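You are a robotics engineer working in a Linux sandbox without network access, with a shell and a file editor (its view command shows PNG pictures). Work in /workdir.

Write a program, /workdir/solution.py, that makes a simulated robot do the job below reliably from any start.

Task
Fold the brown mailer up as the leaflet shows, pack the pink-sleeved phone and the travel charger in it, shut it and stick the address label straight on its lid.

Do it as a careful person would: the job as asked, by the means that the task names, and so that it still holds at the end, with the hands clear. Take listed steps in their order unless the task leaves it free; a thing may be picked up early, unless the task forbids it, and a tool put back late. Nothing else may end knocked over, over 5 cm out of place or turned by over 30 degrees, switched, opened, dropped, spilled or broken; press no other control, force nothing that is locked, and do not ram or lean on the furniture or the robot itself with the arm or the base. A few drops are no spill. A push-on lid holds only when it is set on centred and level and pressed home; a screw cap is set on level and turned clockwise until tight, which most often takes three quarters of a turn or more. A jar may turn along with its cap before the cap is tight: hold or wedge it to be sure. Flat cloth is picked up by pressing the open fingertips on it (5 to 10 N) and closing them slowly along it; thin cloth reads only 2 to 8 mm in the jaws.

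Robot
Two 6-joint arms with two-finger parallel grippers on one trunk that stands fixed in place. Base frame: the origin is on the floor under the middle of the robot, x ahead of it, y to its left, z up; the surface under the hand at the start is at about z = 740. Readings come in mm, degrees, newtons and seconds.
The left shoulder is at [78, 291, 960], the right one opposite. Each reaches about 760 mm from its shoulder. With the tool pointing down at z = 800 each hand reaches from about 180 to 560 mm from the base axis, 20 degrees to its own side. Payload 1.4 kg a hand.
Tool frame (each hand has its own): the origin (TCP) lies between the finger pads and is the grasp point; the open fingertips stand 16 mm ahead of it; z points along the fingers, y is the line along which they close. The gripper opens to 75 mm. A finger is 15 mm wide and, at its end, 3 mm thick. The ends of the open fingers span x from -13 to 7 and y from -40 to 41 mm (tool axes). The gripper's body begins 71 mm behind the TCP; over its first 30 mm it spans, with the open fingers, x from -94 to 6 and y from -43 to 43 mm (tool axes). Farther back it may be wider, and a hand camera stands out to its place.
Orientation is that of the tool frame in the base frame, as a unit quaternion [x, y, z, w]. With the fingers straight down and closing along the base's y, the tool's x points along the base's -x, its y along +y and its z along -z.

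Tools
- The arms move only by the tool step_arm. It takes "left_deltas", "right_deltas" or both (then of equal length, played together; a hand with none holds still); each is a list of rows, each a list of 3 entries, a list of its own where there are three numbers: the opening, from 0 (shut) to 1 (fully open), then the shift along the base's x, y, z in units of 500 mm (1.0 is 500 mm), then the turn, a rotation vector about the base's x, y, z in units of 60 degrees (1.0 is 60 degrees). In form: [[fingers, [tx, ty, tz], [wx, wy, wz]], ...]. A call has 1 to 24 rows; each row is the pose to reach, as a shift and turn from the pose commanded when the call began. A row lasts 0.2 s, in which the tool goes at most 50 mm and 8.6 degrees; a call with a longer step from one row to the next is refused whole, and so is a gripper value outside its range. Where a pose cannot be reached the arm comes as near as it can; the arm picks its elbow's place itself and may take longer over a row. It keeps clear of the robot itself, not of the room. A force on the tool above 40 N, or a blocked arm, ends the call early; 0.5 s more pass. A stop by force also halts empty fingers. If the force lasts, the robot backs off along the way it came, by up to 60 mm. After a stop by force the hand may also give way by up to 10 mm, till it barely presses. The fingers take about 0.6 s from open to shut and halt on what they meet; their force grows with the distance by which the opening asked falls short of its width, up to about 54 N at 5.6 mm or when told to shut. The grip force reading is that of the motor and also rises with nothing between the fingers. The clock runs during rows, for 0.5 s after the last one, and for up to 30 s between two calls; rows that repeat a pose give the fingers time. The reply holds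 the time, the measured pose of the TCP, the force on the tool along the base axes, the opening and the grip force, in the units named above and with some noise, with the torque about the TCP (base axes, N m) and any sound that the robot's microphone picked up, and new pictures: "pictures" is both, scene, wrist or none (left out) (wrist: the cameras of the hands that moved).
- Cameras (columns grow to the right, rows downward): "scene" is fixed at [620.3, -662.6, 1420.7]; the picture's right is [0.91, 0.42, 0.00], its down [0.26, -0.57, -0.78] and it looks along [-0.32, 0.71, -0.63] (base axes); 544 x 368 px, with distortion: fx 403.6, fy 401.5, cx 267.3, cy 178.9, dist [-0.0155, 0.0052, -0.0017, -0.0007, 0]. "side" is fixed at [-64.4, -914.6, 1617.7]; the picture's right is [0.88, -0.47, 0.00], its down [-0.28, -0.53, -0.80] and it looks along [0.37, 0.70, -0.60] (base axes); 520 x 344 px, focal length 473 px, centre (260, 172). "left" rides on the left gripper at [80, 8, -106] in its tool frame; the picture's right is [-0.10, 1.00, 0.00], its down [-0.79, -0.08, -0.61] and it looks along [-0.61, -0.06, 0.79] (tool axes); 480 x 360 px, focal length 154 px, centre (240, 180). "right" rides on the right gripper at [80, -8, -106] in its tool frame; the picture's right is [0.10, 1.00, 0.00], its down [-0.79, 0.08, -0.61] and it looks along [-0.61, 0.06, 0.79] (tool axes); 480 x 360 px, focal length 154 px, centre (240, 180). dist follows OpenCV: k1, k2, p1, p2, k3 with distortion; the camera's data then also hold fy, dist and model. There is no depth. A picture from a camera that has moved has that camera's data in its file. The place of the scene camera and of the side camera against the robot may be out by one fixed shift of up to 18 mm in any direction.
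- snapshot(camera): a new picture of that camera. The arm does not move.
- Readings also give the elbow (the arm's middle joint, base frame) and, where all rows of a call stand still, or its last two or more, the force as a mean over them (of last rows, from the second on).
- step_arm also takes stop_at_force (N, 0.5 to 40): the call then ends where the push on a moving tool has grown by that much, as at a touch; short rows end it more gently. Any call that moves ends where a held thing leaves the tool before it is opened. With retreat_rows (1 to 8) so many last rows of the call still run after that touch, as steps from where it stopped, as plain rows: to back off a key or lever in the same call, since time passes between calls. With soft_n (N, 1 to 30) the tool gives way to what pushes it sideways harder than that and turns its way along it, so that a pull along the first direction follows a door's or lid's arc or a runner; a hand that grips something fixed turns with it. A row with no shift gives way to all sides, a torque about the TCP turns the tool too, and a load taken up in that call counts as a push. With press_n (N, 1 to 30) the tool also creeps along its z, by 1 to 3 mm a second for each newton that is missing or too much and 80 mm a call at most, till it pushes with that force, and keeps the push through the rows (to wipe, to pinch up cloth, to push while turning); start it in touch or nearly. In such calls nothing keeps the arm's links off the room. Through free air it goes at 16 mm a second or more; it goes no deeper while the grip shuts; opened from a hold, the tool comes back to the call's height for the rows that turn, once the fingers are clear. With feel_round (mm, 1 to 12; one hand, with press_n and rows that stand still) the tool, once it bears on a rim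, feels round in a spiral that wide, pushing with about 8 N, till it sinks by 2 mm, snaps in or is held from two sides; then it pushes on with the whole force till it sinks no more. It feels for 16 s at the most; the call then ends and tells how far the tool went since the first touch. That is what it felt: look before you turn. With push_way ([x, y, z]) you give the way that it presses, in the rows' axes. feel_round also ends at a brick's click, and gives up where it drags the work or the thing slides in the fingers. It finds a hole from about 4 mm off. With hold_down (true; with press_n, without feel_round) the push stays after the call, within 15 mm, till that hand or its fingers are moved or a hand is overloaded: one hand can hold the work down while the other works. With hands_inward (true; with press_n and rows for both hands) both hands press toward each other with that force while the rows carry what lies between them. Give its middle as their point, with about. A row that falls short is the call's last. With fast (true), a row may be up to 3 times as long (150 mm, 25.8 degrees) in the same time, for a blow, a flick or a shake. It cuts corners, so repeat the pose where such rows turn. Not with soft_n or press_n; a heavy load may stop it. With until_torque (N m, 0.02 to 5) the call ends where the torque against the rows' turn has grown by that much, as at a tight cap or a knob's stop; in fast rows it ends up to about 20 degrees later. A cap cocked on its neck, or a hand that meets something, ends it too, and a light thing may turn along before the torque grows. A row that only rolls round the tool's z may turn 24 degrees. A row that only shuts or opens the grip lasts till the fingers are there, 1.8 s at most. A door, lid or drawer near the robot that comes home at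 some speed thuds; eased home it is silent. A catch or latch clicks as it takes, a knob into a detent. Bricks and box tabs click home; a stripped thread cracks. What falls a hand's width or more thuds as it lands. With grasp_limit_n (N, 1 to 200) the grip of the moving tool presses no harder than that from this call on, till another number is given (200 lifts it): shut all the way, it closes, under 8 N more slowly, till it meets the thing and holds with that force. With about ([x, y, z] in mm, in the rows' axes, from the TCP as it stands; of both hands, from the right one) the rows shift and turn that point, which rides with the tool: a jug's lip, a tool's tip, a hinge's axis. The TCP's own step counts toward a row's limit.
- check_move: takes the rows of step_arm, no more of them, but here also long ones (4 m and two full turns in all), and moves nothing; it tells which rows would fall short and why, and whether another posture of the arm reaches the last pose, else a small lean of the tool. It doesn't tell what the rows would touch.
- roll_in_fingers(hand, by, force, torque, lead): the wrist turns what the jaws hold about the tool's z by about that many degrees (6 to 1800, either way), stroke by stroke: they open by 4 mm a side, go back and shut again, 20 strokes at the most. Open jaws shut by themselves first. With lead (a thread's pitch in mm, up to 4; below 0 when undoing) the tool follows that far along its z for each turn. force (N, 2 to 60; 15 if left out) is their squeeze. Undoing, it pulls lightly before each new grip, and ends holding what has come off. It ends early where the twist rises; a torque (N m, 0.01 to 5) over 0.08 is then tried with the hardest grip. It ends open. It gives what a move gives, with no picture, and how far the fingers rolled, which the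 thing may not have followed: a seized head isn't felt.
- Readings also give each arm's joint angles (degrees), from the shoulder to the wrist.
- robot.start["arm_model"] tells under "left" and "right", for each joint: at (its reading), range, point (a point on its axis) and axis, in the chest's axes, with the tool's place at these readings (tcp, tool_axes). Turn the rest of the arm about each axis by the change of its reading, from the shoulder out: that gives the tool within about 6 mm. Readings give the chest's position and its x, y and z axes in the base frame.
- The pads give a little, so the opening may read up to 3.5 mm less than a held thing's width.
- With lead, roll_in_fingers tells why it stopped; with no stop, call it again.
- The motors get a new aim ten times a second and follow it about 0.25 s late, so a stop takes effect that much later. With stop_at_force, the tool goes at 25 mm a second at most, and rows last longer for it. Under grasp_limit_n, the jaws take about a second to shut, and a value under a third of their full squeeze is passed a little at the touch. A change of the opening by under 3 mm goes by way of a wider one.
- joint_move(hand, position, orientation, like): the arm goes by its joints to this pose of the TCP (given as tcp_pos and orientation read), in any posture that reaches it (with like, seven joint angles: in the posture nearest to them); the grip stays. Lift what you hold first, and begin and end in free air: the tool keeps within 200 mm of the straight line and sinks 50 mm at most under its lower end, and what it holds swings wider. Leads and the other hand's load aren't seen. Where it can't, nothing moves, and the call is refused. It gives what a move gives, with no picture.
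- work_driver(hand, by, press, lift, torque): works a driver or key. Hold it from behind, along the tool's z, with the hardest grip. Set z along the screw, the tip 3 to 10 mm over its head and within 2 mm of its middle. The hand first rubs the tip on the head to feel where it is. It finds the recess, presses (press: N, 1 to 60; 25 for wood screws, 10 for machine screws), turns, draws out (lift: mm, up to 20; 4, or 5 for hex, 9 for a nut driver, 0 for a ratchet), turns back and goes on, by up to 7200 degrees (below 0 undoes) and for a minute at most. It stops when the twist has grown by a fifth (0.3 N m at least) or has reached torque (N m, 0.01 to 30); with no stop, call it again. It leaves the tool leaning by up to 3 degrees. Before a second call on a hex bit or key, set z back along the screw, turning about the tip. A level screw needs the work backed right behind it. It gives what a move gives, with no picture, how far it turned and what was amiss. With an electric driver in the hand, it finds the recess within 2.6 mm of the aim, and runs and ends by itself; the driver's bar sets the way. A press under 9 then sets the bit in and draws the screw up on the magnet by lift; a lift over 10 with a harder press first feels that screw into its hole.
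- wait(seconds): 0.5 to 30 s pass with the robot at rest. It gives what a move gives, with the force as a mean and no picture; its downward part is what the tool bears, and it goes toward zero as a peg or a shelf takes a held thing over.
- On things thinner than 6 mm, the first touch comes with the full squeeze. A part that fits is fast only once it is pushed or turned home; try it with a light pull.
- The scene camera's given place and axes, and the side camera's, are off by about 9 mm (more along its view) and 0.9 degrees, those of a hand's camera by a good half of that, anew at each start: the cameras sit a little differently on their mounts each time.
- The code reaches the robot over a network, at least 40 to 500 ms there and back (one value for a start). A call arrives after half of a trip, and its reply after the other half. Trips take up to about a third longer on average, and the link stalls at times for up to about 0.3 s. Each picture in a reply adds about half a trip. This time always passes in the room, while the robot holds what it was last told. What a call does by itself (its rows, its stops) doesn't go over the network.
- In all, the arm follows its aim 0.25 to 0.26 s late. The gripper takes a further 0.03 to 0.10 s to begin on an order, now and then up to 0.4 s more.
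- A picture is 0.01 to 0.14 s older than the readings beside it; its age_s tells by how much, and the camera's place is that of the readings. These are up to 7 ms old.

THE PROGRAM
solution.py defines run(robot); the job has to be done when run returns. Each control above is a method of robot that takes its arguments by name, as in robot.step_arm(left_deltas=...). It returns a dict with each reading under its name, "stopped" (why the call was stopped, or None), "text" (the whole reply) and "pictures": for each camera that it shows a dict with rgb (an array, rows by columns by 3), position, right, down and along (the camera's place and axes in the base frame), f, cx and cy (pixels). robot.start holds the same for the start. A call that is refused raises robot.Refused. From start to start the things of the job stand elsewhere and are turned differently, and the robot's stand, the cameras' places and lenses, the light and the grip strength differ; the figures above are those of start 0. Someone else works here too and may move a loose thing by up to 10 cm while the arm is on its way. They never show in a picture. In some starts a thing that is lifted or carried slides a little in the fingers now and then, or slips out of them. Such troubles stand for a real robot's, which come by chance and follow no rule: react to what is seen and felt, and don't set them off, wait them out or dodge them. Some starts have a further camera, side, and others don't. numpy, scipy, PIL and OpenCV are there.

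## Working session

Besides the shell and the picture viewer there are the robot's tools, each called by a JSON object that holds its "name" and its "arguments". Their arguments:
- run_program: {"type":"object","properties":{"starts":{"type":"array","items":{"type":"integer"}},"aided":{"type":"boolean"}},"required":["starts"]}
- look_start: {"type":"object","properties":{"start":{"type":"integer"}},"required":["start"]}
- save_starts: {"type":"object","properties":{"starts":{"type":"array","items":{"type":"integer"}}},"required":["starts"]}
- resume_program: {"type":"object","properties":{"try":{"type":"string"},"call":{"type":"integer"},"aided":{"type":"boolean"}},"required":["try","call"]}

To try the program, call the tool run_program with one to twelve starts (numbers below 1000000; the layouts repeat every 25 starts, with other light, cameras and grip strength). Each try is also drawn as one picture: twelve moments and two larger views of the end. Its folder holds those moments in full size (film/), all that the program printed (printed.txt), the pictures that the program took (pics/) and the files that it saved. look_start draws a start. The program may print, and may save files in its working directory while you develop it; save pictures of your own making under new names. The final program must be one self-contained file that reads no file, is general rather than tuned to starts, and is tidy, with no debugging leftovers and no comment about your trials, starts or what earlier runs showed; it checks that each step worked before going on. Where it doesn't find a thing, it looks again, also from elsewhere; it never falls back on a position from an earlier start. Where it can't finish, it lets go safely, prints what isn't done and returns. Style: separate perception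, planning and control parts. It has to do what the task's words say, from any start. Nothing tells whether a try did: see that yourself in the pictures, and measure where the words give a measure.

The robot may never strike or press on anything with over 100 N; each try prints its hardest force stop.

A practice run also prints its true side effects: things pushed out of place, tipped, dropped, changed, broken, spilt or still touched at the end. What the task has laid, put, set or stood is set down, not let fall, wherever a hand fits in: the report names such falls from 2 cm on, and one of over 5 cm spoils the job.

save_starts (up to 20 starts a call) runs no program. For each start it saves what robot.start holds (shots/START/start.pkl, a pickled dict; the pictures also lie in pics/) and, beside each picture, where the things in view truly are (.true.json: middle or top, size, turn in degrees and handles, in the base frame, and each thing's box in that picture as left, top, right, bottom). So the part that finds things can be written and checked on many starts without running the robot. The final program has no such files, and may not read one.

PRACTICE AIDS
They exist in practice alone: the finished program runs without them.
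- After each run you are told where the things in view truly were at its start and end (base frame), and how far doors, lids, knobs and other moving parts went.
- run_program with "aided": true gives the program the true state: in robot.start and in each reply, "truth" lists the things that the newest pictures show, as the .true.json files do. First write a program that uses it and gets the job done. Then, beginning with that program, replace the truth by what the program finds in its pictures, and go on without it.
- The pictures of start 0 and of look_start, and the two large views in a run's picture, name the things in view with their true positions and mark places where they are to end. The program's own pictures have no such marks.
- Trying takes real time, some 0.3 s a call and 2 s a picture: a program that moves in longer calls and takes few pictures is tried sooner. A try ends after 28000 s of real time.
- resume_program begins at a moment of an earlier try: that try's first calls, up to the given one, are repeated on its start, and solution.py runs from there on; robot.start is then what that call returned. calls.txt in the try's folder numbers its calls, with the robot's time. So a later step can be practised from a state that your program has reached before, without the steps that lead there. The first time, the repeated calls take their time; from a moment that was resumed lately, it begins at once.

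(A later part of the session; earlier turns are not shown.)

```bash
cd /workdir && cat src/00_head.py src/10_model.py src/20_see.py
```

```text
"""Fold a roll-end mailer, pack a phone and a charger in it, shut it and label it.

Parts: geometry, models of the things, perception, arm control, planning, the job's steps.
Units are mm and degrees. Poses are 4x4 matrices. The mailer's own frame has its origin on the
table under the middle of the base, u toward its right side wall, v toward the lid, z up.
"""
import re
from collections import namedtuple
from contextlib import suppress
from itertools import chain

import cv2
import numpy as np
from scipy.optimize import least_squares
from scipy.spatial.transform import Rotation

# ============================================================================ geometry

TABLE_Z = 740.0
STAND_FRONT = 175.0         # the robot's own stand reaches this far ahead
HANDS = ("left", "right")
SIDE_HAND = {-1: "left", 1: "right"}


def sind(a):
    return np.sin(np.radians(a))


def cosd(a):
    return np.cos(np.radians(a))


def wrap(angle, period=360.0):
    return (angle + period / 2) % period - period / 2


def unit(v):
    v = np.asarray(v, float)
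    return v / np.maximum(np.linalg.norm(v, axis=-1, keepdims=True), 1e-12)


def turn(vector):
    """Pose that turns by a rotation vector."""
    pose = np.eye(4)
    pose[:3, :3] = cv2.Rodrigues(np.radians(np.asarray(vector, float)))[0]
    return pose


def turn_of(pose):
    return np.degrees(cv2.Rodrigues(np.ascontiguousarray(pose[:3, :3]))[0][:, 0])


def rx(a):
    return turn((a, 0, 0))


def ry(a):
    return turn((0, a, 0))


def rz(a):
    return turn((0, 0, a))


def shift(x, y, z):
    pose = np.eye(4)
    pose[:3, 3] = x, y, z
    return pose


def inv(pose):
    out = np.eye(4)
    out[:3, :3] = pose[:3, :3].T
    out[:3, 3] = -pose[:3, :3].T @ pose[:3, 3]
    return out


def apply(pose, points):
    return np.asarray(points, float) @ pose[:3, :3].T + pose[:3, 3]


def on_table(x, y, yaw):
    return shift(x, y, TABLE_Z) @ rz(yaw)


def yaw_of(pose):
    return np.degrees(np.arctan2(pose[1, 0], pose[0, 0]))


def rectangle(length, width, x=0.0, y=0.0):
    return np.array([(-1, -1, 0), (1, -1, 0), (1, 1, 0), (-1, 1, 0)]) * (length / 2, width / 2, 0) + (x, y, 0)


def nudge(error, about):
    """Pose change made of a shift error[:3] and a turn error[3:] about a point."""
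    return shift(*(about + error[:3])) @ turn(error[3:]) @ shift(*-about)


# ============================================================================ models of the things

CARD = 3.0
HALF_U, HALF_V = 98.2, 56.5
WALL, WALL_TOP, INNER = 58.1, 6.8, 56.5
EAR_U, WING_U = 94.8, 87.0
LID, TUCK = 109.6, 53.0
LID_TOP = 61.5              # height of the shut mailer
LABEL_U = 20.0              # the leaflet shows the label this far right of the lid's middle


class Panel:
    """One panel. In its frame x runs along its crease, y away from it, z out of its inner face."""

    def __init__(self, parent, origin, direction, outline, holes=()):
        self.parent = parent
        self.mount = shift(*origin, 0) @ rz(direction)
        outline = np.array(outline, float)
        if cv2.contourArea(outline.astype(np.float32), True) < 0:
            outline = outline[::-1]
        self.outline = np.c_[outline, np.zeros(len(outline))]
        self.hull = cv2.convexHull(outline.astype(np.float32))[:, 0].astype(float)
        self.holes = [np.c_[h, np.zeros(len(h))] for h in holes]
        points, normals = [], []
        for ring in [self.outline] + self.holes:
            for a, b in zip(ring, np.roll(ring, -1, axis=0)):
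                count = int(np.linalg.norm(b - a) / 5)
                for k in range(count):
                    points.append(a + (b - a) * (k + 1) / (count + 1))
                    normals.append(unit((b[1] - a[1], a[0] - b[0], 0)))
        self.points, self.normals = np.array(points), np.array(normals)

    def covers(self, points):
        edges, rays = np.roll(self.hull, -1, axis=0) - self.hull, points[:, None, :2] - self.hull
        return (edges[:, 0] * rays[..., 1] > edges[:, 1] * rays[..., 0]).all(1)


def mirrored(half):
    return list(half) + [(-x, y) for x, y in half[::-1]]


def build_panels():
    ear = [(3, 0), (4, 49), (7, 52), (39, 52), (54, 28), (56, 0)]
    wing = [(3.5, 0), (8, 12), (17, 24), (31, 36), (50, 48), (86, 48), (103.5, 0)]
    inner = [(55, 0), (51, INNER), (41, INNER), (39, INNER + 2.5), (21, INNER + 2.5), (19, INNER)]
    notch = [(11, WALL), (9.5, WALL - 5.5), (5.5, WALL - 9.5), (0.1, WALL - 11)]
    tuck = [(82, 0), (82, 33), (79.3, 43), (72, 50.3), (62, TUCK)]
    slots = [[(u - 2.3, v - 12), (u - 2.3, v + 12), (u + 2.3, v + 12), (u + 2.3, v - 12)]
             for u in (-91.4, 91.4) for v in (-30, 30)]
    panels = {
        "base": Panel(None, (0, 0), 0, mirrored([(HALF_U, -HALF_V), (HALF_U, HALF_V)]), slots),
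        "front": Panel("base", (0, -HALF_V), 180, mirrored([(EAR_U, 0), (EAR_U, WALL)] + notch)),
        "back": Panel("base", (0, HALF_V), 0, mirrored([(EAR_U, 0), (EAR_U, WALL)])),
        "lid": Panel("back", (0, WALL), 0, mirrored([(WING_U, 0), (WING_U, LID)])),
        "tuck": Panel("lid", (0, LID), 0, mirrored(tuck)),
    }
    for side in (-1, 1):
        def flap(parent, along, reach, outline):
            return Panel(parent, (along * reach, 0), -90 * along, [(-along * x, y) for x, y in outline])
        panels["front_ear", side] = flap("front", -side, EAR_U, ear)
        panels["back_ear", side] = flap("back", side, EAR_U, ear)
        panels["wing", side] = flap("lid", side, WING_U, wing)
        panels["outer", side] = Panel("base", (side * HALF_U, 0), -90 * side, mirrored([(58, 0), (58, WALL)]))
        panels["top", side] = Panel(("outer", side), (0, WALL), 0, mirrored([(55, 0), (55, WALL_TOP)]))
        panels["inner", side] = Panel(("top", side), (0, WALL_TOP), 0, mirrored(inner))
    return panels


PANELS = build_panels()


class Mailer:
    """Where the mailer lies (x, y, yaw) and how far each crease is folded."""

    def __init__(self, place, folds=None):
        self.place = np.array(place, float)
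        self.folds = {name: 0.0 for name in PANELS if name != "base"}
        self.folds.update(folds or {})

    def copy(self, folds=None):
        return Mailer(self.place, {**self.folds, **(folds or {})})

    @property
    def pose(self):
        return on_table(*self.place)

    def frames(self, base=None):
        """Pose of each panel, with the mailer's own frame at `base`."""
        frames = {"base": (self.pose if base is None else base) @ shift(0, 0, CARD / 2)}
        for name, angle in self.folds.items():
            frames[name] = frames[PANELS[name].parent] @ PANELS[name].mount @ rx(angle)
        return frames

    def outlines(self, base=None):
        return [apply(frame, PANELS[name].outline) for name, frame in self.frames(base).items()]


FLAT_BLANK = Mailer((0, 0, 0)).outlines(np.eye(4))

Kind = namedtuple("Kind", "name size foot colour")
PHONE = Kind("phone", (132, 57, 17), 0, "pink")
CHARGER = Kind("charger", (56, 38, 19), 0, "white")
LABEL = Kind("label", (60, 80, 0), 75, "white")
FEEDER_SIZE, FEEDER_BEHIND = (120, 118, 75), 43.0       # its middle lies this far behind the label's


class Thing:
    """A box-shaped thing that lies level at (x, y, yaw), with its underside `foot` above the table."""

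    def __init__(self, kind, place, foot=None):
        self.kind, self.place, self.folds = kind, np.array(place, float), {}
        self.foot = kind.foot if foot is None else foot

    def copy(self):
        return Thing(self.kind, self.place, self.foot)

    @property
    def pose(self):
        return on_table(*self.place) @ shift(0, 0, self.foot)

    def frames(self):
        return {"body": self.pose}

    def outline(self, margin=0.0):
        return apply(self.pose, rectangle(self.kind.size[0] + 2 * margin, self.kind.size[1] + 2 * margin))


# ============================================================================ perception

MAT_TINT = np.array([-0.52, -0.16])     # log(R/G), log(B/G) once grey is neutral
CARD_TINT = np.array([0.17, -0.26])
PINK_TINT = np.array([0.36, 0.05])
SEEN_FINGERTIPS = np.array([[6.9, -39.2, 16.0], [6.9, 39.2, 16.0]])    # open gripper, tool frame
CELL = 4.0                              # the table is mapped on a grid of this pitch
GRID = np.stack(np.meshgrid(np.arange(100, 900, CELL), np.arange(-760, 760, CELL), indexing="ij"), -1)


def ramp(values, zero, one):
    return np.clip((values - zero) / (one - zero), 0, 1).astype(np.float32)


class View:
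    """One picture with its camera's pose, and how much each pixel looks like each material."""

    def __init__(self, name, picture):
        self.name = name
        self.rgb = np.ascontiguousarray(picture["rgb"])
        self.height, self.width = self.rgb.shape[:2]
        self.focal = np.array([picture["f"], picture.get("fy", picture["f"])], float)
        self.centre = np.array([picture["cx"], picture["cy"]], float) - 0.5
        self.dist = np.array(picture.get("dist", np.zeros(5)), float)
        self.pose = shift(*picture["position"])
        axes = np.column_stack([picture["right"], picture["down"], picture["along"]])
        self.pose[:3, :3] = Rotation.from_matrix(axes).as_matrix()
        self.pivot = self.pose[:3, 3].copy()
        self.slack = np.array([12.0] * 3 + [0.9] * 3)
        self._classify()

    def _classify(self):
        smooth = cv2.GaussianBlur(self.rgb.astype(np.float32), (0, 0), 0.7) + 2
        tint = np.log(smooth[..., [0, 2]] / smooth[..., 1:2])
        green = (tint[..., 0] < -0.4) & (np.abs(tint[..., 1] + 0.15) < 0.2) & (smooth[..., 1] > 45)
        seen = green.sum() > 1500
        self.tint = tint - (np.median(tint[green], axis=0) - MAT_TINT if seen else (-0.05, 0.0))
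        self.light = smooth[..., 1] / (np.percentile(smooth[..., 1][green], 70) if seen else 125.0)
        self.red = self.rgb[..., 0].astype(np.float32)
        self.card = ramp(np.linalg.norm(self.tint - CARD_TINT, axis=-1), 0.24, 0.12)
        self.pink = ramp(np.linalg.norm((self.tint - PINK_TINT) * (0.8, 1.2), axis=-1), 0.22, 0.11)
        self.mat = ramp(self.tint[..., 0], -0.17, -0.33) * ramp(self.tint[..., 1], 0.1, 0.0)
        grey = ramp(np.linalg.norm(self.tint, axis=-1), 0.2, 0.1)
        self.white = grey * ramp(self.light, 0.6, 0.9)
        self.dark = ramp(self.light, 0.95, 0.75) * ramp(self.tint[..., 1], -0.06, 0.02) * ramp(self.tint[..., 0], 0.2, 0.1)
        self.backdrop = np.maximum(self.mat, self.white)

    def pixels(self, local):
        xy = local[..., :2] / np.maximum(local[..., 2:], 1e-3)
        if self.dist.any():
            k1, k2, p1, p2, k3 = self.dist
            x, y = np.moveaxis(np.clip(xy, -1.5, 1.5), -1, 0)
            r2 = x * x + y * y
            gain = 1 + r2 * (k1 + r2 * (k2 + r2 * k3))
            xy = np.stack([x * gain + 2 * p1 * x * y + p2 * (r2 + 2 * x * x),
                           y * gain + p1 * (r2 + 2 * y * y) + 2 * p2 * x * y], -1)
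        return xy * self.focal + self.centre

    def project(self, points, pose=None):
        return self.pixels(apply(inv(self.pose if pose is None else pose), points))

    def sees(self, points, margin=2):
        local = apply(inv(self.pose), points)
        px = self.pixels(local)
        return (local[..., 2] > 10) & (px >= margin).all(-1) & (px < np.array([self.width, self.height]) - margin - 1).all(-1)

    def sample(self, image, pixels):
        pixels = np.clip(pixels, -1e4, 1e4).astype(np.float32)
        grid = pixels if pixels.ndim == 3 else pixels[None]
        values = cv2.remap(image.astype(np.float32), grid[..., 0], grid[..., 1], cv2.INTER_LINEAR)
        return values if pixels.ndim == 3 else values[0]

    def from_above(self, image, height=0.0):
        """The image laid on the table's grid, as if all that it shows were at this height."""
        points = np.dstack([GRID, np.full(GRID.shape[:2], TABLE_Z + height)])
        return self.sample(image, self.project(points)) * self.sees(points)

    def fill(self, mask, polygon, value=1):
        """Paint a polygon given in space, cut off at the camera."""
        local = apply(inv(self.pose), polygon)
        kept = []
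        for a, b in zip(local, np.roll(local, -1, axis=0)):
            if a[2] > 8:
                kept.append(a)
            if (a[2] > 8) != (b[2] > 8):
                kept.append(a + (b - a) * (8 - a[2]) / (b[2] - a[2]))
        if len(kept) > 2:
            cv2.fillPoly(mask, [np.round(self.pixels(np.array(kept)) * 16).astype(np.int32)], value, shift=4)

    def cover(self, mailer):
        """Mask of the pixels where the model puts card."""
        mask = np.zeros((self.height, self.width), np.uint8)
        for name, frame in mailer.frames().items():
            self.fill(mask, apply(frame, PANELS[name].outline))
            for hole in PANELS[name].holes:
                self.fill(mask, apply(frame, hole), 0)
        return mask


class Contour:
    """Points of a model's silhouette in one view, matched to the picture's edges."""

    def __init__(self, view, model, reach):
        self.view, self.parts, pixels, normals = view, [], [], []
        frames = model.frames()
        for name, local, outward, along in self.rim(model):
            points = apply(frames[name], local)
            px = view.project(points)
            normal = unit(view.project(points + along) - px)[:, ::-1] * (1, -1)
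            normal *= np.sign(np.sum(normal * (view.project(points + outward) - px), -1, keepdims=True))
            keep = view.sees(points) & self.exposed(px, normal)
            self.parts.append((name, local[keep]))
            pixels.append(px[keep])
            normals.append(normal[keep])
        self.normals = np.vstack(normals)
        self.edges, self.found = self._search(np.vstack(pixels), reach)

    def exposed(self, pixels, normals):
        return True

    def _search(self, pixels, reach):
        view, count = self.view, len(pixels)
        if count == 0:
            return pixels, np.zeros(0, bool)
        steps = np.arange(-reach - 4, reach + 5)
        line = pixels[:, None] + steps[None, :, None] * self.normals[:, None]
        inside, outside = view.sample(self.inside, line), view.sample(self.outside, line)
        score = (inside[:, 1:-7] + inside[:, 2:-6]) / 2 * np.maximum(outside[:, 6:-2], outside[:, 8:])
        steps = steps[4:-4]
        best = np.argmax(score * (1 - 0.4 * np.abs(steps) / reach), axis=1)
        found = score[np.arange(count), best] > 0.55
        fine = steps[best][:, None] + np.arange(-3, 3.01, 0.25)
        red = view.sample(view.red, pixels[:, None] + fine[..., None] * self.normals[:, None])
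        drop = np.abs(red[:, 4:] - red[:, :-4])
        weight = np.maximum(drop - 0.7 * drop.max(1, keepdims=True), 0) + 1e-6
        offset = np.sum(weight * fine[:, 2:-2], 1) / weight.sum(1)
        return pixels + offset[:, None] * self.normals, found

    def points(self, frames):
        return np.vstack([apply(frames[name], local) for name, local in self.parts])

    def gaps(self, frames, pose):
        """Distance in pixels from each matched model point to its edge."""
        return np.sum((self.view.project(self.points(frames), pose) - self.edges) * self.normals, -1)[self.found]


class MailerContour(Contour):
    def rim(self, mailer):
        view = self.view
        self.inside, self.outside, self.cover = view.card, view.backdrop, view.cover(mailer)
        for name, frame in mailer.frames().items():
            panel = PANELS[name]
            outward = panel.normals @ frame[:3, :3].T
            to_camera = unit(view.pose[:3, 3] - apply(frame, panel.points))
            lit_rim = (np.sum(to_camera * outward, -1) > 0) & (outward[:, 2] > 0.5)
            face = np.sign(to_camera @ frame[:3, 2]) * np.where(lit_rim, -1, 1)
            yield name, panel.points + np.outer(face, (0, 0, CARD / 2)), outward, np.cross(frame[:3, 2], outward)

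    def exposed(self, pixels, normals):
        return self.view.sample(self.cover, pixels + 2.2 * normals) < 0.3


class ThingContour(Contour):
    """The rim of a thing's top face, which is brighter than its sides."""

    def rim(self, thing):
        view, pose = self.view, thing.pose
        length, width, height = thing.kind.size
        corners = rectangle(length, width) + (0, 0, height)
        within = apply(pose, np.linspace(corners, np.roll(corners, -1, axis=0), 10).reshape(-1, 3) * (0.7, 0.7, 1))
        level = np.percentile(view.sample(view.red, view.project(within)), 65)
        bright = ramp(cv2.GaussianBlur(view.red, (0, 0), 0.8), 0.66 * level, 0.8 * level + 1)
        self.inside, self.outside = bright * getattr(view, thing.kind.colour), np.maximum(1 - bright, view.card)
        for a, b in zip(corners, np.roll(corners, -1, axis=0)):
            along = pose[:3, :3] @ unit(b - a)
            yield "body", np.linspace(a + 7 * unit(b - a), b - 7 * unit(b - a), 20), np.cross(along, (0, 0, 1)), along


class Fit:
    """Adjusts a model's place, its folds and the cameras' poses till the model lies on the pictures.

    place_slack, fold_slack and each view's slack are the expected errors of the starting values.
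    """

    def __init__(self, views, model, place_slack=(5, 5, 2), fold_slack=None, reaches=(20, 12, 7, 4, 3)):
        self.views, self.start = views, model
        self.names = list(fold_slack or {})
        self.poses = [view.pose for view in views]
        self.slack = np.concatenate([place_slack, [fold_slack[n] for n in self.names]] + [v.slack for v in views])
        self.slack = np.maximum(self.slack, 1e-3)
        state = np.zeros(len(self.slack))
        contour = MailerContour if isinstance(model, Mailer) else ThingContour
        for reach in reaches:
            self._adopt(state)
            self.contours = [contour(view, self.model, reach) for view in views]
            state = self._improve(state, max(0.6, reach / 5))
        self._adopt(state)
        gaps = self._gaps(state)
        self.inliers = int(np.sum(np.abs(gaps) < 1.5))
        self.share = self.inliers / max(len(gaps), 1)
        self.found = self.inliers / max(sum(len(c.found) for c in self.contours), 1)
        self.fold_doubt = dict(zip(self.names, self.doubt[3:]))

    def _unpack(self, state):
        model = self.start.copy()
        model.place += state[:3]
        for name, change in zip(self.names, state[3:]):
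            model.folds[name] += change
        errors = state[3 + len(self.names):].reshape(-1, 6)
        return model, [nudge(e, v.pivot) @ pose for e, v, pose in zip(errors, self.views, self.poses)]

    def _adopt(self, state):
        self.model, poses = self._unpack(state)
        for view, pose in zip(self.views, poses):
            view.pose = pose

    def _gaps(self, state):
        model, poses = self._unpack(state)
        frames = model.frames()
        return np.concatenate([c.gaps(frames, pose) for c, pose in zip(self.contours, poses)])

    def _improve(self, state, scale):
        gaps = self._gaps(state)
        slope = np.column_stack([(self._gaps(state + step) - gaps) / 0.05 for step in 0.05 * np.eye(len(state))])
        change = np.zeros(len(state))
        for width in scale * np.array([4, 3, 2, 1.5, 1, 1]):
            weight = 1 / (1 + ((gaps + slope @ change) / width) ** 2) ** 2 / (2.5 * scale) ** 2
            hessian = slope.T @ (slope * weight[:, None]) + np.diag(self.slack ** -2)
            change = -np.linalg.solve(hessian, slope.T @ (weight * gaps) + state / self.slack ** 2)
        self.covariance = np.linalg.inv(hessian)
        self.doubt = np.sqrt(np.diag(self.covariance))
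        return state + change


def hidden(eye, points, frames):
    """Which of the points lie behind a panel."""
    behind = np.zeros(len(points), bool)
    for name, frame in frames.items():
        a, b = apply(inv(frame), eye), apply(inv(frame), points)
        crossing = (a[2] * b[:, 2] < 0) & (np.abs(b[:, 2]) > CARD / 2)
        behind[crossing] |= PANELS[name].covers(a + (b[crossing] - a) * (a[2] / (a[2] - b[crossing, 2:])))
    return behind


def likeness(view, mailer):
    """How well the picture shows the mailer so folded: its edges where they belong, and card nowhere else."""
    frames, eye = mailer.frames(), view.pose[:3, 3]
    points, along = [], []
    for name, frame in frames.items():
        free = PANELS[name].points[:, 1] > 0.1
        points.append(apply(frame, PANELS[name].points[free]))
        along.append(np.cross(frame[:3, 2], PANELS[name].normals[free] @ frame[:3, :3].T))
    points, along = np.vstack(points), np.vstack(along)
    keep = view.sees(points, 4) & ~hidden(eye, points, frames)
    if not keep.any():
        return 0.0
    px = view.project(points[keep])
    tangent = view.project(points[keep] + along[keep]) - px
    scale = np.linalg.norm(points[keep] - eye, axis=1) / view.focal[0]
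    line = px[:, None] + np.arange(-2, 2.1, 1)[:, None] * (unit(tangent)[:, None, ::-1] * (1, -1))
    shade = np.log(view.sample(view.red, line) + 8)
    edges = ramp(np.abs(shade[:, 2:] - shade[:, :-2]).max(1), 0.04, 0.2) - 0.45
    edges *= view.sample(view.card, line).max(1) * np.minimum(np.linalg.norm(tangent, axis=1) * scale, 1)
    area = np.sum(view.cover(mailer) * (view.card - view.backdrop))
    return float(edges.sum() + area * np.sum((eye - mailer.pose[:3, 3]) ** 2) / view.focal[0] ** 2 / 120)


def read_fold(views, mailer, choices):
    """The mailer with that one of these sets of folds which fits the pictures best."""
    return max((mailer.copy(folds) for folds in choices), key=lambda trial: sum(likeness(view, trial) for view in views))


def read_mailer(views, mailer, choices):
    """Fit of the mailer near where it is thought to be, with the best of each list of folds."""
    for _ in range(3):
        slack = {name: 5 for name, angle in mailer.folds.items() if angle and name[0] not in ("top", "inner")}
        fit = Fit(views, mailer, (12, 12, 5), slack)
        mailer = Mailer(fit.model.place, mailer.folds)
        read = fit.model
        for folds in choices:
            read = read_fold(views, read, [{}] + folds)
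        changes = {name: angle for name, angle in read.folds.items() if abs(angle - fit.model.folds[name]) > 9}
        if not changes:
            break
        mailer = mailer.copy(changes)
    return fit


def cells(points):
    """Row and column of points on the table's grid."""
    return np.clip(np.round((np.asarray(points)[..., :2] - GRID[0, 0]) / CELL).astype(int), 0, np.array(GRID.shape[:2]) - 1)


def paint(polygons, mask=None, origin=GRID[0, 0]):
    mask = np.zeros(GRID.shape[:2], np.float32) if mask is None else mask
    for polygon in polygons:
        cv2.fillPoly(mask, [np.round((polygon[:, 1::-1] - origin[::-1]) / CELL * 16).astype(np.int32)], 1, shift=4)
    return mask


def stencil(polygons, yaw, ring=0):
    """Weights that average over these polygons, turned by yaw, less the average over a ring of cells round them."""
    half = int(np.linalg.norm(np.vstack(polygons), axis=1).max() / CELL) + ring + 2
    mask = paint([apply(rz(yaw), p) for p in polygons], np.zeros((2 * half + 1,) * 2, np.float32), np.full(2, -half * CELL))
    if not ring:
        return mask / mask.sum()
    around = cv2.dilate(mask, cv2.getStructuringElement(cv2.MORPH_ELLIPSE, (2 * ring + 1,) * 2)) - mask
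    return mask / mask.sum() - around / around.sum()


def match(layers, yaws, allowed=True):
    """The place (x, y, yaw) at which the layers' stencils cover most of their images, and that score.

    A layer is (image on the table's grid, polygons, width of the ring round them).
    """
    best = (None, -np.inf)
    for yaw in yaws:
        score = sum(cv2.filter2D(image, -1, stencil(polygons, yaw, ring), borderType=cv2.BORDER_CONSTANT)
                    for image, polygons, ring in layers) * allowed
        cell = np.unravel_index(score.argmax(), score.shape)
        if score[cell] > best[1]:
            best = (np.array([*GRID[cell], yaw]), float(score[cell]))
    return best


def find_mailer(view, mailer, yaws=range(-180, 180, 6)):
    """Fit of the mailer, folded as given, wherever it lies in this view, or None."""
    eye = view.pose[:3, 3]
    shadows = [apply(inv(mailer.pose), eye + (outline - eye) * (TABLE_Z - eye[2]) / (outline[:, 2:] - eye[2]))
               for outline in mailer.outlines()]
    place, _ = match([(view.from_above(view.card - view.mat), shadows, 5)], yaws)
    fit = Fit([view], Mailer(place, mailer.folds), (25, 25, 8), reaches=(12, 7, 4, 3, 3))
    return fit if fit.inliers > 50 and fit.share > 0.7 else None


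def align(view, blank, reaches=(24, 16, 10, 6, 4, 3, 3)):
    """Correct a view's pose by the flat blank in it; returns the covariance of that pose, or None."""
    start = view.pose
    if view.name in HANDS:
        view.slack = np.array([10.0] * 3 + [4.0] * 3)
    for tilt in ((0, 0, 0), (5, 0, 0), (-5, 0, 0), (0, 5, 0), (0, -5, 0)):
        view.pose = start @ turn(tilt)
        fit = Fit([view], blank, (0, 0, 0), reaches=reaches)
        if fit.inliers > 70 and fit.share > 0.93 and fit.found > 0.45:
            return fit.covariance[3:, 3:]
    view.pose = start
    return None


def find_thing(view, kind):
    """Fit of the phone, the charger or the label on its feeder wherever it lies in this view, or None."""
    height = kind.foot + kind.size[2]
    body = [rectangle(*kind.size[:2])]
    if kind is LABEL:
        feeder = [rectangle(20, 100, side * 48, FEEDER_BEHIND) for side in (-1, 1)] + [rectangle(110, 50, 0, 72)]
        layers = [(view.from_above(view.white, height), body, 3), (view.from_above(view.dark, height), feeder, 0)]
    else:
        layers = [(view.from_above(getattr(view, kind.colour) - view.mat, height), body, 4)]
    place, score = match(layers, range(-180, 180 if kind is LABEL else 0, 10), GRID[..., 0] < 720)
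    fit = Fit([view], Thing(kind, place), (12, 12, 8), reaches=(8, 5, 3, 3))
    fit.score = score #dev
    return fit if score > (0.8 if kind is PHONE else 1.2) and fit.inliers > 50 else None


def shows(view, thing):
    """Whether the view shows a thing's colour where its top would be."""
    length, width, height = thing.kind.size
    points = [(x * length, y * width, height) for x in np.linspace(-0.4, 0.4, 7) for y in np.linspace(-0.1, 0.4, 7)]
    return view.sample(getattr(view, thing.kind.colour), view.project(apply(thing.pose, points))).mean() > 0.45


def find_fingertips(views):
    """Pixels of both open fingertips: the dark spikes that stay put while the scene behind changes."""
    top, left, zoom = 120, 170, 6
    grey = np.median([view.rgb[top:top + 80, left:left + 140].mean(-1) for view in views], axis=0)
    large = cv2.resize(grey.astype(np.float32), None, fx=zoom, fy=zoom, interpolation=cv2.INTER_CUBIC)
    dark = large < (np.percentile(grey[55:], 8) + np.median(grey[:25])) / 2
    labels = cv2.connectedComponents(dark.astype(np.uint8))[1]
    tips = []
    for half in np.split(labels[-1], 2):
        rows, columns = np.nonzero(labels == np.bincount(half[half > 0], minlength=1).argmax())
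        end = rows < rows.min() + 1.5 * zoom
        tips.append(((columns[end].mean() + 0.5) / zoom - 0.5 + left, rows.min() / zoom - 0.5 + top))
    return np.array(tips)


class Table:
    """Where the table is clear: its near edge, and each cell's distance from all that must stay put."""

    def __init__(self, views, blank, goods):
        mat = np.max([view.from_above(view.mat) * (np.linalg.norm(GRID - view.pose[:2, 3], axis=-1) < 1.8 * (view.pose[2, 3] - TABLE_Z))
                      for view in views], axis=0) > 0.6
        ahead = mat[:, np.abs(GRID[0, :, 1]) < 280]
        self.edge = float(np.percentile(GRID[ahead.argmax(0), 0, 0], 35))
        loose = cv2.dilate(paint(blank.outlines() + [thing.outline() for thing in goods]), np.ones((9, 9))) > 0
        clear = (mat | loose | (GRID[..., 0] < self.edge + 16)) & (GRID[..., 0] > STAND_FRONT)
        clear = cv2.medianBlur(clear.astype(np.uint8), 5)
        self.room = cv2.distanceTransform(clear, cv2.DIST_L2, 5) * CELL

    def room_at(self, points):
        return self.room[tuple(np.moveaxis(cells(points), -1, 0))]
```

```bash
cd /workdir && cat src/30_arm.py src/50_bench.py
```

```text
# ============================================================================ arm control

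JOINTS = [0, 1, 3, 4, 5, 6]                                     # the third reading is a fixed joint
COMPLIANCE = np.array([0.72, 0.72, 0.72, 5.4, 5.4, 5.4])        # motor control, degrees per N m
FLEX = np.array([0.05, 0.05, 0.05, 0.75, 0.75, 0.75])           # beyond the motor, degrees per N m
SAG = np.array([0.0, 0.13, 0.05, 0.9, 0.85, 0.0])               # the same under the gripper's own weight
FRICTION = np.array([0.18, 0.45, 0.42, 0.28, 0.3, 0.3])         # degrees by which a joint trails
TIP = shift(4.5, 0, 17.5)                                       # between the fingertips, in the tool frame
OPEN = 75.0
FAST, BRISK, SLOW = 40.0, 15.0, 5.0                             # mm per row

Stop = namedtuple("Stop", "pose gap step push", defaults=(None, FAST, (0, 0, 0)))
Stop.__doc__ = "A fingertip pose to reach, the opening, the pace, and the force (N) to exert there."


class Trouble(Exception):
    """A step did not go as planned."""


def raised(stop, height):
    return stop._replace(pose=shift(0, 0, height) @ stop.pose)


def backed(stop, distance):
    """The stop moved back along the fingers."""
    return stop._replace(pose=stop.pose @ shift(0, 0, -distance))


def blend(a, b, share):
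    pose = turn(share * turn_of(b @ inv(a))) @ a
    pose[:3, 3] = a[:3, 3] + share * (b[:3, 3] - a[:3, 3])
    return pose


def difference(a, b):
    """Shift and turn that lead from pose b to pose a."""
    return np.concatenate([a[:3, 3] - b[:3, 3], turn_of(a @ inv(b))])


class Arm:
    """Kinematics of one arm, both as its motors read them and as calibrated."""

    SLACK = np.array([3.0] * 6 + [20, 20, 6, 0.4, 1.2, 1.5] + [5, 5, 6, 0.5, 0.4, 0.4])

    def __init__(self, hand, start):
        model = start["arm_model"][hand]
        chest = shift(*start["chest position"])
        chest[:3, :3] = Rotation.from_matrix(np.transpose(start["chest axes"])).as_matrix()
        self.hand = hand
        self.zero = np.array(model["at"])[JOINTS]
        self.limits = np.array(model["range"])[JOINTS].T
        self.points = apply(chest, np.array(model["point"])[JOINTS])
        self.axes = unit(np.array(model["axis"])[JOINTS]) @ chest[:3, :3].T
        self.tool = shift(*model["tcp"])
        self.tool[:3, :3] = Rotation.from_matrix(np.transpose(model["tool_axes"])).as_matrix()
        self.tool = chest @ self.tool
        self.set_errors(np.zeros(18))

    def set_errors(self, errors):
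        """Joint offsets, the error of the arm's foot and that of the camera's mount."""
        self.errors = errors
        self.foot = nudge(errors[6:12], self.points[0])
        self.mount = nudge(errors[12:], np.zeros(3))

    def chain(self, q):
        """Tool pose as read, with each joint's place and axis."""
        pose, points, axes = np.eye(4), np.empty((6, 3)), np.empty((6, 3))
        for k in range(6):
            points[k], axes[k] = pose[:3, :3] @ self.points[k] + pose[:3, 3], pose[:3, :3] @ self.axes[k]
            step = turn(self.axes[k] * (q[k] - self.zero[k]))
            step[:3, 3] = self.points[k] - step[:3, :3] @ self.points[k]
            pose = pose @ step
        return pose @ self.tool, points, axes

    def levers(self, q):
        """Joint torques (N m) per newton on the fingertip, one row for each joint."""
        pose, points, axes = self.chain(q)
        return np.cross(axes, (pose @ TIP)[:3, 3] - points) / 1000

    def tip(self, q, load=0.0):
        """True fingertip pose at these motor angles, with `load` as outer torques on the joints."""
        pose, points, axes = self.chain(q)
        weight = np.cross(axes, apply(pose, (0, 0, -80)) - points)[:, 2] * -0.008
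        return self.foot @ self.chain(q + self.errors[:6] + SAG * weight + FLEX * load)[0] @ TIP

    def camera(self, q, read, load=0.0):
        """True pose of the hand's camera, given its pose as read."""
        return self.tip(q, load) @ inv(self.chain(q)[0] @ TIP) @ read @ self.mount

    def solve(self, goal, q, forward=None):
        """Motor angles near q that give this fingertip pose, and how far they miss it."""
        forward = forward or self.tip
        for _ in range(25):
            miss = difference(goal, forward(q))
            if np.abs(miss).max() < 0.05:
                break
            pose, points, axes = self.chain(q)
            slope = np.vstack([np.radians(np.cross(axes, (pose @ TIP)[:3, 3] - points)).T, axes.T])
            change = np.linalg.solve(slope.T @ slope + 0.002 * np.eye(6), slope.T @ miss)
            q = np.clip(q + change * min(1, 30 / np.abs(change).max()), *self.limits)
        return q, np.abs(miss).max()

    def reach(self, goal, q):
        """Like solve, but with the wrist free to turn the other way round."""
        seeds = [q] + [np.r_[q[:3], 30, 90, roll] for roll in (-90, 0, 90)]
        for seed in seeds:
            found, miss = self.solve(goal, seed)
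            if miss < 1:
                break
        return found, miss

    def calibrate(self, sightings, fingertips):
        """Fit the errors to camera poses found in pictures and to the fingertips seen in them.

        A sighting is (motor angles, camera pose as read, view with the pose found, its covariance).
        """
        q, read, view, _ = sightings[0]
        nominal = inv(self.chain(q)[0]) @ read
        floor = np.diag([0.6 ** 2] * 3 + [0.2 ** 2] * 3)
        weights = [np.linalg.cholesky(np.linalg.inv(cover + floor)).T for *_, cover in sightings]

        def misses(errors):
            self.set_errors(errors)
            out = []
            for (q, read, view, _), weight in zip(sightings, weights):
                change = view.pose @ inv(self.camera(q, read))
                out.append(weight @ np.concatenate([apply(change, view.pivot) - view.pivot, turn_of(change)]))
            return np.array(out)

        def residuals(errors):
            seen = misses(errors).ravel()
            tips = (view.project(SEEN_FINGERTIPS, nominal @ self.mount) - fingertips) / 0.5
            return np.concatenate([seen, tips.ravel(), errors / self.SLACK])

        errors = self.errors
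        for loss in ("soft_l1", "cauchy"):
            errors = least_squares(residuals, errors, loss=loss, f_scale=2.0, x_scale=self.SLACK, ftol=1e-4).x
        return np.sqrt(np.mean(misses(errors) ** 2, axis=1))


class Hand:
    """What one arm was told and what it reads."""

    def __init__(self, name, start):
        self.name, self.arm = name, Arm(name, start)
        self.read(start)
        self.opening = self.gap
        self.forget_aim()

    def read(self, reply):
        pose = shift(*reply[f"{self.name}_tcp_pos"])
        pose[:3, :3] = Rotation.from_quat(reply[f"{self.name}_orientation"]).as_matrix()
        q = np.array(reply[f"{self.name}_joint angles"])[JOINTS]
        self.q = self.arm.solve(pose @ TIP, q, lambda a: self.arm.chain(a)[0] @ TIP)[0]
        self.gap = reply[f"{self.name}_finger_gap"]

    def forget_aim(self):
        """Take the motors' aim to be where they stand, which is only roughly so."""
        self.aim, self.plan, self.lead, self.trim = self.q.copy(), self.q.copy(), np.zeros(6), np.zeros(6)
        self.goal, self.push, self.astray = self.arm.tip(self.q), np.zeros(3), True

    @property
    def load(self):
        """Outer torques on the joints."""
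        return (self.q - self.aim + FRICTION * self.lead + self.trim) / COMPLIANCE

    @property
    def pose(self):
        return self.arm.tip(self.q, self.load)

    @property
    def place(self):
        return self.pose[:3, 3]

    @property
    def force(self):
        """Force that the fingertip exerts, from how far the joints trail their aim."""
        weight = COMPLIANCE / FRICTION
        return -np.linalg.lstsq(self.arm.levers(self.q) * weight[:, None], self.load * weight, rcond=None)[0]

    def rows(self, stops):
        """Aims and openings, row by row, that lead through these stops."""
        rows, goal, push, plan, lead, opening = [], self.goal, self.push, self.plan, self.lead, self.opening
        if any(stop.step >= FAST for stop in stops):
            self.trim = np.zeros(6)
        for stop in stops:
            way = difference(stop.pose, goal)
            travel = np.linalg.norm(way[:3]) + 4 * np.linalg.norm(stop.push - push)
            count = int(max(1, np.ceil(travel / stop.step), np.ceil(np.linalg.norm(way[3:]) / 7)))
            for share in np.arange(1, count + 1) / count:
                force = push + share * (stop.push - push)
                torque = self.arm.levers(plan) @ force
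                q, miss = self.arm.solve(blend(goal, stop.pose, share), plan, lambda a: self.arm.tip(a, -torque))
                if miss > 3:
                    raise Trouble(f"the {self.name} hand cannot reach {np.round(stop.pose[:3, 3])}")
                lead, plan = np.clip(lead + (q - plan) / 0.1, -1, 1), q
                aim = np.clip(q + FRICTION * lead + self.trim + COMPLIANCE * torque, *self.arm.limits)
                gap = opening if stop.gap is None else opening + share * (stop.gap - opening)
                strain = np.linalg.norm(difference(self.arm.chain(aim)[0], self.arm.chain(q)[0])[:3])
                straining = strain > 75 and np.linalg.norm(stop.push) > np.linalg.norm(push)
                rows += self.bridge(rows[-1][0] if rows else self.aim, aim, gap, SLOW if straining else 48)
            goal, push, opening = stop.pose, np.array(stop.push, float), rows[-1][1]
        return rows, (goal, push, plan, lead)

    def bridge(self, last, aim, gap, stride):
        """Rows that lead from one aim to the next in steps that the robot accepts."""
        leap = difference(self.arm.chain(aim)[0], self.arm.chain(last)[0])
        parts = int(max(np.linalg.norm(leap[:3]) / stride, np.linalg.norm(leap[3:]) / 8.3)) + 1
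        return [(last + (aim - last) * (k + 1) / parts, gap) for k in range(parts)]

    def resume(self, rows):
        """Rows that take up these again after a halt, which put the motors' aim where they stand."""
        self.aim, self.astray = self.q.copy(), True
        return self.bridge(self.aim, *rows[0], SLOW) + rows[1:]

    def deltas(self, rows):
        start = self.arm.chain(self.aim)[0]
        ways = [difference(self.arm.chain(aim)[0], start) for aim, _ in rows]
        return [[float(np.clip(gap / OPEN, 0, 1)), (way[:3] / 500).tolist(), (way[3:] / 60).tolist()]
                for way, (_, gap) in zip(ways, rows)]


class Rig:
    """Both hands and the cameras."""

    def __init__(self, robot):
        self.robot = robot
        self.hands = {name: Hand(name, robot.start) for name in HANDS}
        self.heard = ""

    def __getitem__(self, name):
        return self.hands[name]

    def _take(self, reply):
        for hand in self.hands.values():
            hand.read(reply)
        self.heard += reply["text"]
        return reply

    def move(self, paths, carrying=False):
        """Lead each hand named in `paths` through its stop or list of stops."""
        plans = {name: self[name].rows([s] if isinstance(s, Stop) else s) for name, s in paths.items()}
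        tracks = {name: rows for name, (rows, _) in plans.items()}
        while tracks:
            tracks = self._play(tracks, carrying)
        for name, (_, end) in plans.items():
            hand = self[name]
            hand.goal, hand.push, hand.plan, hand.lead = end

    def _play(self, tracks, carrying):
        """Run as many rows as one call takes and return the rest.

        Both arms halt when something leaves the fingers. That is trouble only while carrying.
        """
        count = min(24, max(map(len, tracks.values())))
        part = {name: (rows + rows[-1:] * count)[:count] for name, rows in tracks.items()}
        try:
            reply = self._take(self.robot.step_arm(**{f"{name}_deltas": self[name].deltas(rows) for name, rows in part.items()}))
        except self.robot.Refused as refusal:
            raise Trouble(f"a move was refused: {refusal}") from refusal
        for name, rows in part.items():
            self[name].aim, self[name].opening = rows[-1]
        lost = re.search(r"row (\d+).*held thing left", reply["text"])
        if lost and not carrying:
            rest = {name: rows[int(lost.group(1)):] or rows[-1:] for name, rows in tracks.items()}
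            return {name: hand.resume(rest.get(name, [(hand.aim, hand.opening)])) for name, hand in self.hands.items()}
        if reply["stopped"] or "short" in reply["text"] or "reach" in reply["text"]:
            for name in HANDS if reply["stopped"] else part:
                self[name].forget_aim()
            raise Trouble(reply["stopped"] or "a hand fell short of its goal")
        return {name: rows[count:] for name, rows in tracks.items() if rows[count:]}

    def anchor(self, name):
        """In free air: give the motors an aim that is known exactly."""
        hand = self[name]
        pose = hand.arm.chain(hand.q)[0]
        with suppress(self.robot.Refused):
            reply = self.robot.joint_move(hand=name, position=pose[:3, 3].tolist(),
                                          orientation=Rotation.from_matrix(pose[:3, :3]).as_quat().tolist())
            hand.forget_aim()
            hand.astray = False
            self._take(reply)

    def settle(self, *names, within=1.2):
        """In free air: make up for what the joints' friction left undone."""
        for _ in range(3):
            off = [self[name] for name in names if np.linalg.norm(self[name].place - self[name].goal[:3, 3]) > within]
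            for hand in off:
                short = hand.plan - hand.q
                onward = (hand.aim - hand.q) * np.sign(short) > 0.6 * FRICTION
                needed = np.abs(short) > 0.06
                hand.trim = np.where(needed, np.where(onward, hand.trim + short, 0), hand.trim)
                hand.lead = np.where(needed & ~onward, np.sign(short), hand.lead)
            if off:
                self.move({hand.name: Stop(hand.goal, step=SLOW) for hand in off})

    def look(self, name):
        """A new picture of one camera, or None if the robot has no such camera."""
        try:
            picture = self.robot.snapshot(camera=name)["pictures"][name]
        except self.robot.Refused:
            return None
        view = View(name, picture)
        if name in HANDS:
            hand = self[name]
            view.read, view.q = view.pose, hand.q
            view.pose = hand.arm.camera(hand.q, view.read, hand.load)
            view.pivot, view.slack = hand.place, np.array([1.2] * 3 + [0.3] * 3)
        return view


# ============================================================================ the bench

class Bench:
    """What is known about the things, how to find them, and how to get a hand about among them."""

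    def __init__(self, robot):
        self.rig = Rig(robot)
        self.mailer = Mailer((400, 0, FACING_ROBOT))
        self.things = {}
        self.table = self.feeder = self.scene_pose = None

    def at(self, side, *where, gap=None, step=FAST, push=(0, 0, 0), **turns):
        """A stop for the hand on this side, given in the mailer's frame (see stance)."""
        pose = self.mailer.pose
        force = pose[:3, :3] @ (side * push[0], push[1], push[2])
        return Stop(pose @ stance(side, *where, **turns), gap, step, force)

    def router(self, side, gap=None):
        hand, other = self.rig[SIDE_HAND[side]], self.rig[SIDE_HAND[-side]]
        slabs = [Slab(frame, PANELS[name].outline, CARD) for name, frame in self.mailer.frames().items()]
        if self.feeder is not None:
            slabs.append(block(self.feeder @ shift(0, -12, 0), FEEDER_SIZE[0], FEEDER_SIZE[1] + 24, FEEDER_SIZE[2]))
        return Router(hand, other, slabs, max(hand.gap, gap or 0), rz(FACING_ROBOT)[:3, :3] * (side, 1, 1))

    def travel(self, side, stop, *then, **options):
        """Bring a hand to a stop through free air, round whatever is in the way, and on through further stops."""
        if self.rig[SIDE_HAND[side]].astray:
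            self.rig.anchor(SIDE_HAND[side])
        router = self.router(side, stop.gap)
        way = [stop._replace(pose=pose) for pose in router.route(stop.pose)]
        if router.lack > 3: print('   tight route', side, round(router.lack)) #dev
        self.rig.move({SIDE_HAND[side]: way + list(then)}, **options)

    def leeway(self, side, poses):
        """Degrees that the joints have to spare in these fingertip poses; less if the robot's stand is near."""
        hand = self.rig[SIDE_HAND[side]]
        q, least = hand.plan, np.inf
        for pose in poses:
            q, miss = hand.arm.reach(pose, q)
            if miss > 1:
                return -np.inf
            centres, radii = balls(hand.arm, q, 0)
            least = min(least, np.abs(q - hand.arm.limits).min(), np.min(ROBOT_STAND.distance(centres) - radii) + 8)
        return least

    def park(self, *sides):
        """Bring hands to where they are out of the way and see the mailer."""
        for side in sides:
            pose = on_table(400, np.clip(self.mailer.place[1], -60, 170), FACING_ROBOT) @ stance(side, 210, -40, 150, 10, 5, 10)
            hand = self.rig[SIDE_HAND[side]]
            if hand.astray or np.abs(difference(pose, hand.goal)).max() > 20:
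                self.travel(side, Stop(pose))

    def back_off(self):
        """After trouble: let go of the card and draw both hands back, up and apart."""
        def let_go(side, here):
            return [here] + [here._replace(gap=max(self.rig[SIDE_HAND[side]].gap, 26))] * 2

        def withdraw(side, here):
            return backed(here, 30)

        def part(side, here):
            return here._replace(pose=shift(0, -25 * side, 50) @ here.pose)

        for stage in (let_go, withdraw, part):
            for side, name in SIDE_HAND.items():
                with suppress(Trouble):
                    self.rig.move({name: stage(side, Stop(self.rig[name].pose, None, BRISK))})
        for name in HANDS:
            self.rig.anchor(name)

    def lookouts(self, side):
        """Views of one hand's half of the table from one place after another."""
        for x, out, pitch in LOOKOUTS:
            self.travel(side, Stop(on_table(x, 0, FACING_ROBOT) @ stance(side, out, 0, 240, 0, pitch), OPEN))
            yield self.rig.look(SIDE_HAND[side])

    def search(self, kind, views=()):
        """Find the phone, the charger or the label in these views, or else from the lookouts."""
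        side = 1 if kind is LABEL else -1
        for view in chain(views, self.lookouts(side), self.lookouts(-side)):
            fit = find_thing(view, kind)
            if fit:
                self.things[kind] = fit.model
                print('   found', kind.name, fit.model.place, fit.inliers, round(fit.score, 2)) #dev
                return fit.model
        raise Trouble(f"the {kind.name} is nowhere to be seen")

    def search_mailer(self):
        """Find the mailer wherever it lies: with the fixed camera, or else from the lookouts."""
        scene = self.rig.look("scene")
        if self.scene_pose is not None:
            scene.pose, scene.slack = self.scene_pose, scene.slack / 10
        for view in chain([scene], self.lookouts(-1), self.lookouts(1)):
            fit = find_mailer(view, self.mailer)
            if fit:
                self.mailer = fit.model
                print('   found mailer', view.name, fit.model.place, fit.inliers) #dev
                return
        raise Trouble("the mailer is nowhere to be seen")

    def inspect(self, *choices):
        """Look at the mailer from both sides: where it lies, and which of each list of folds it shows."""
        for _ in range(3):
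            self.park(-1, 1)
            views = [self.rig.look(name) for name in HANDS]
            fit = read_mailer(views, self.mailer, choices)
            tell_fit(self, fit) #dev
            if fit.inliers > 90 and fit.share > 0.7:
                self.mailer = fit.model
                return views
            self.search_mailer()
        raise Trouble("the mailer does not look as it should")

    def note_feeder(self, label):
        self.feeder = on_table(*label.place) @ shift(0, FEEDER_BEHIND, 0)

    def survey(self):
        """Find the things, learn each arm's errors from its views of the flat blank, and map the table."""
        x, out, pitch = LOOKOUTS[0]
        self.rig.move({name: Stop(on_table(x, 0, FACING_ROBOT) @ stance(side, out, 0, 240, 0, pitch), OPEN)
                       for side, name in SIDE_HAND.items()})
        for _ in range(3):
            self.search_mailer()
            views = self.calibrate(1) + self.calibrate(-1)
            self.centre_on_arms(views)
            high = [next(self.lookouts(side)) for side in SIDE_HAND]
            fits = [Fit([view], self.mailer, (10, 10, 3)) for view in high]
            print('   check', [(f.model.place - self.mailer.place, f.inliers) for f in fits]) #dev
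            if all(fit.inliers > 80 and np.abs(fit.model.place - self.mailer.place).max() < 5 for fit in fits):
                break
        else:
            raise Trouble("the arms' views of the blank do not agree")
        self.note_feeder(self.search(LABEL, high[1:]))
        goods = [self.search(kind, high[:1]) for kind in (PHONE, CHARGER)]
        scene = self.rig.look("scene")
        if align(scene, self.mailer) is not None:
            self.scene_pose = scene.pose
            views.append(scene)
        self.table = Table(views + high, self.mailer, goods)

    def calibrate(self, side):
        """Learn one arm's errors from its views of the flat blank; returns those views."""
        hand, sightings = self.rig[SIDE_HAND[side]], []

        def sight(view):
            covariance = align(view, self.mailer) if view.name == hand.name else None
            if covariance is not None:
                sightings.append((view.q, view.read, view, covariance))
            return view

        overviews = map(sight, self.lookouts(side))
        if self.feeder is None:
            self.note_feeder(self.search(LABEL, overviews))
        else:
            next(overviews)
        middle = on_table(400, np.clip(work_line(self.feeder), -40, 50), FACING_ROBOT)
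        for where in CALIBRATION_STANCES:
            self.travel(side, Stop(middle @ stance(side, *where), OPEN))
            sight(self.rig.look(hand.name))
        views = [view for _, _, view, _ in sightings]
        if len(views) >= 5:
            misses = hand.arm.calibrate(sightings, find_fingertips(views))
            hand.goal = hand.arm.tip(hand.plan)
            print('   misses', misses, hand.arm.errors) #dev
        self.travel(side, Stop(on_table(340, 0, FACING_ROBOT) @ stance(side, 210, 0, 240, 0, 14)))
        return views

    def centre_on_arms(self, views):
        """Shift all that is known so that the arms, not the fixed camera, stand where they are said to."""
        offset = np.mean([hand.arm.errors[6:8] for hand in self.rig.hands.values()], axis=0)
        back = shift(*-offset, 0)
        self.mailer.place[:2] -= offset
        self.feeder = back @ self.feeder
        for hand in self.rig.hands.values():
            hand.arm.set_errors(hand.arm.errors - np.r_[np.zeros(6), offset, np.zeros(10)])
            hand.goal = back @ hand.goal
        for view in views:
            view.pose = back @ view.pose
```

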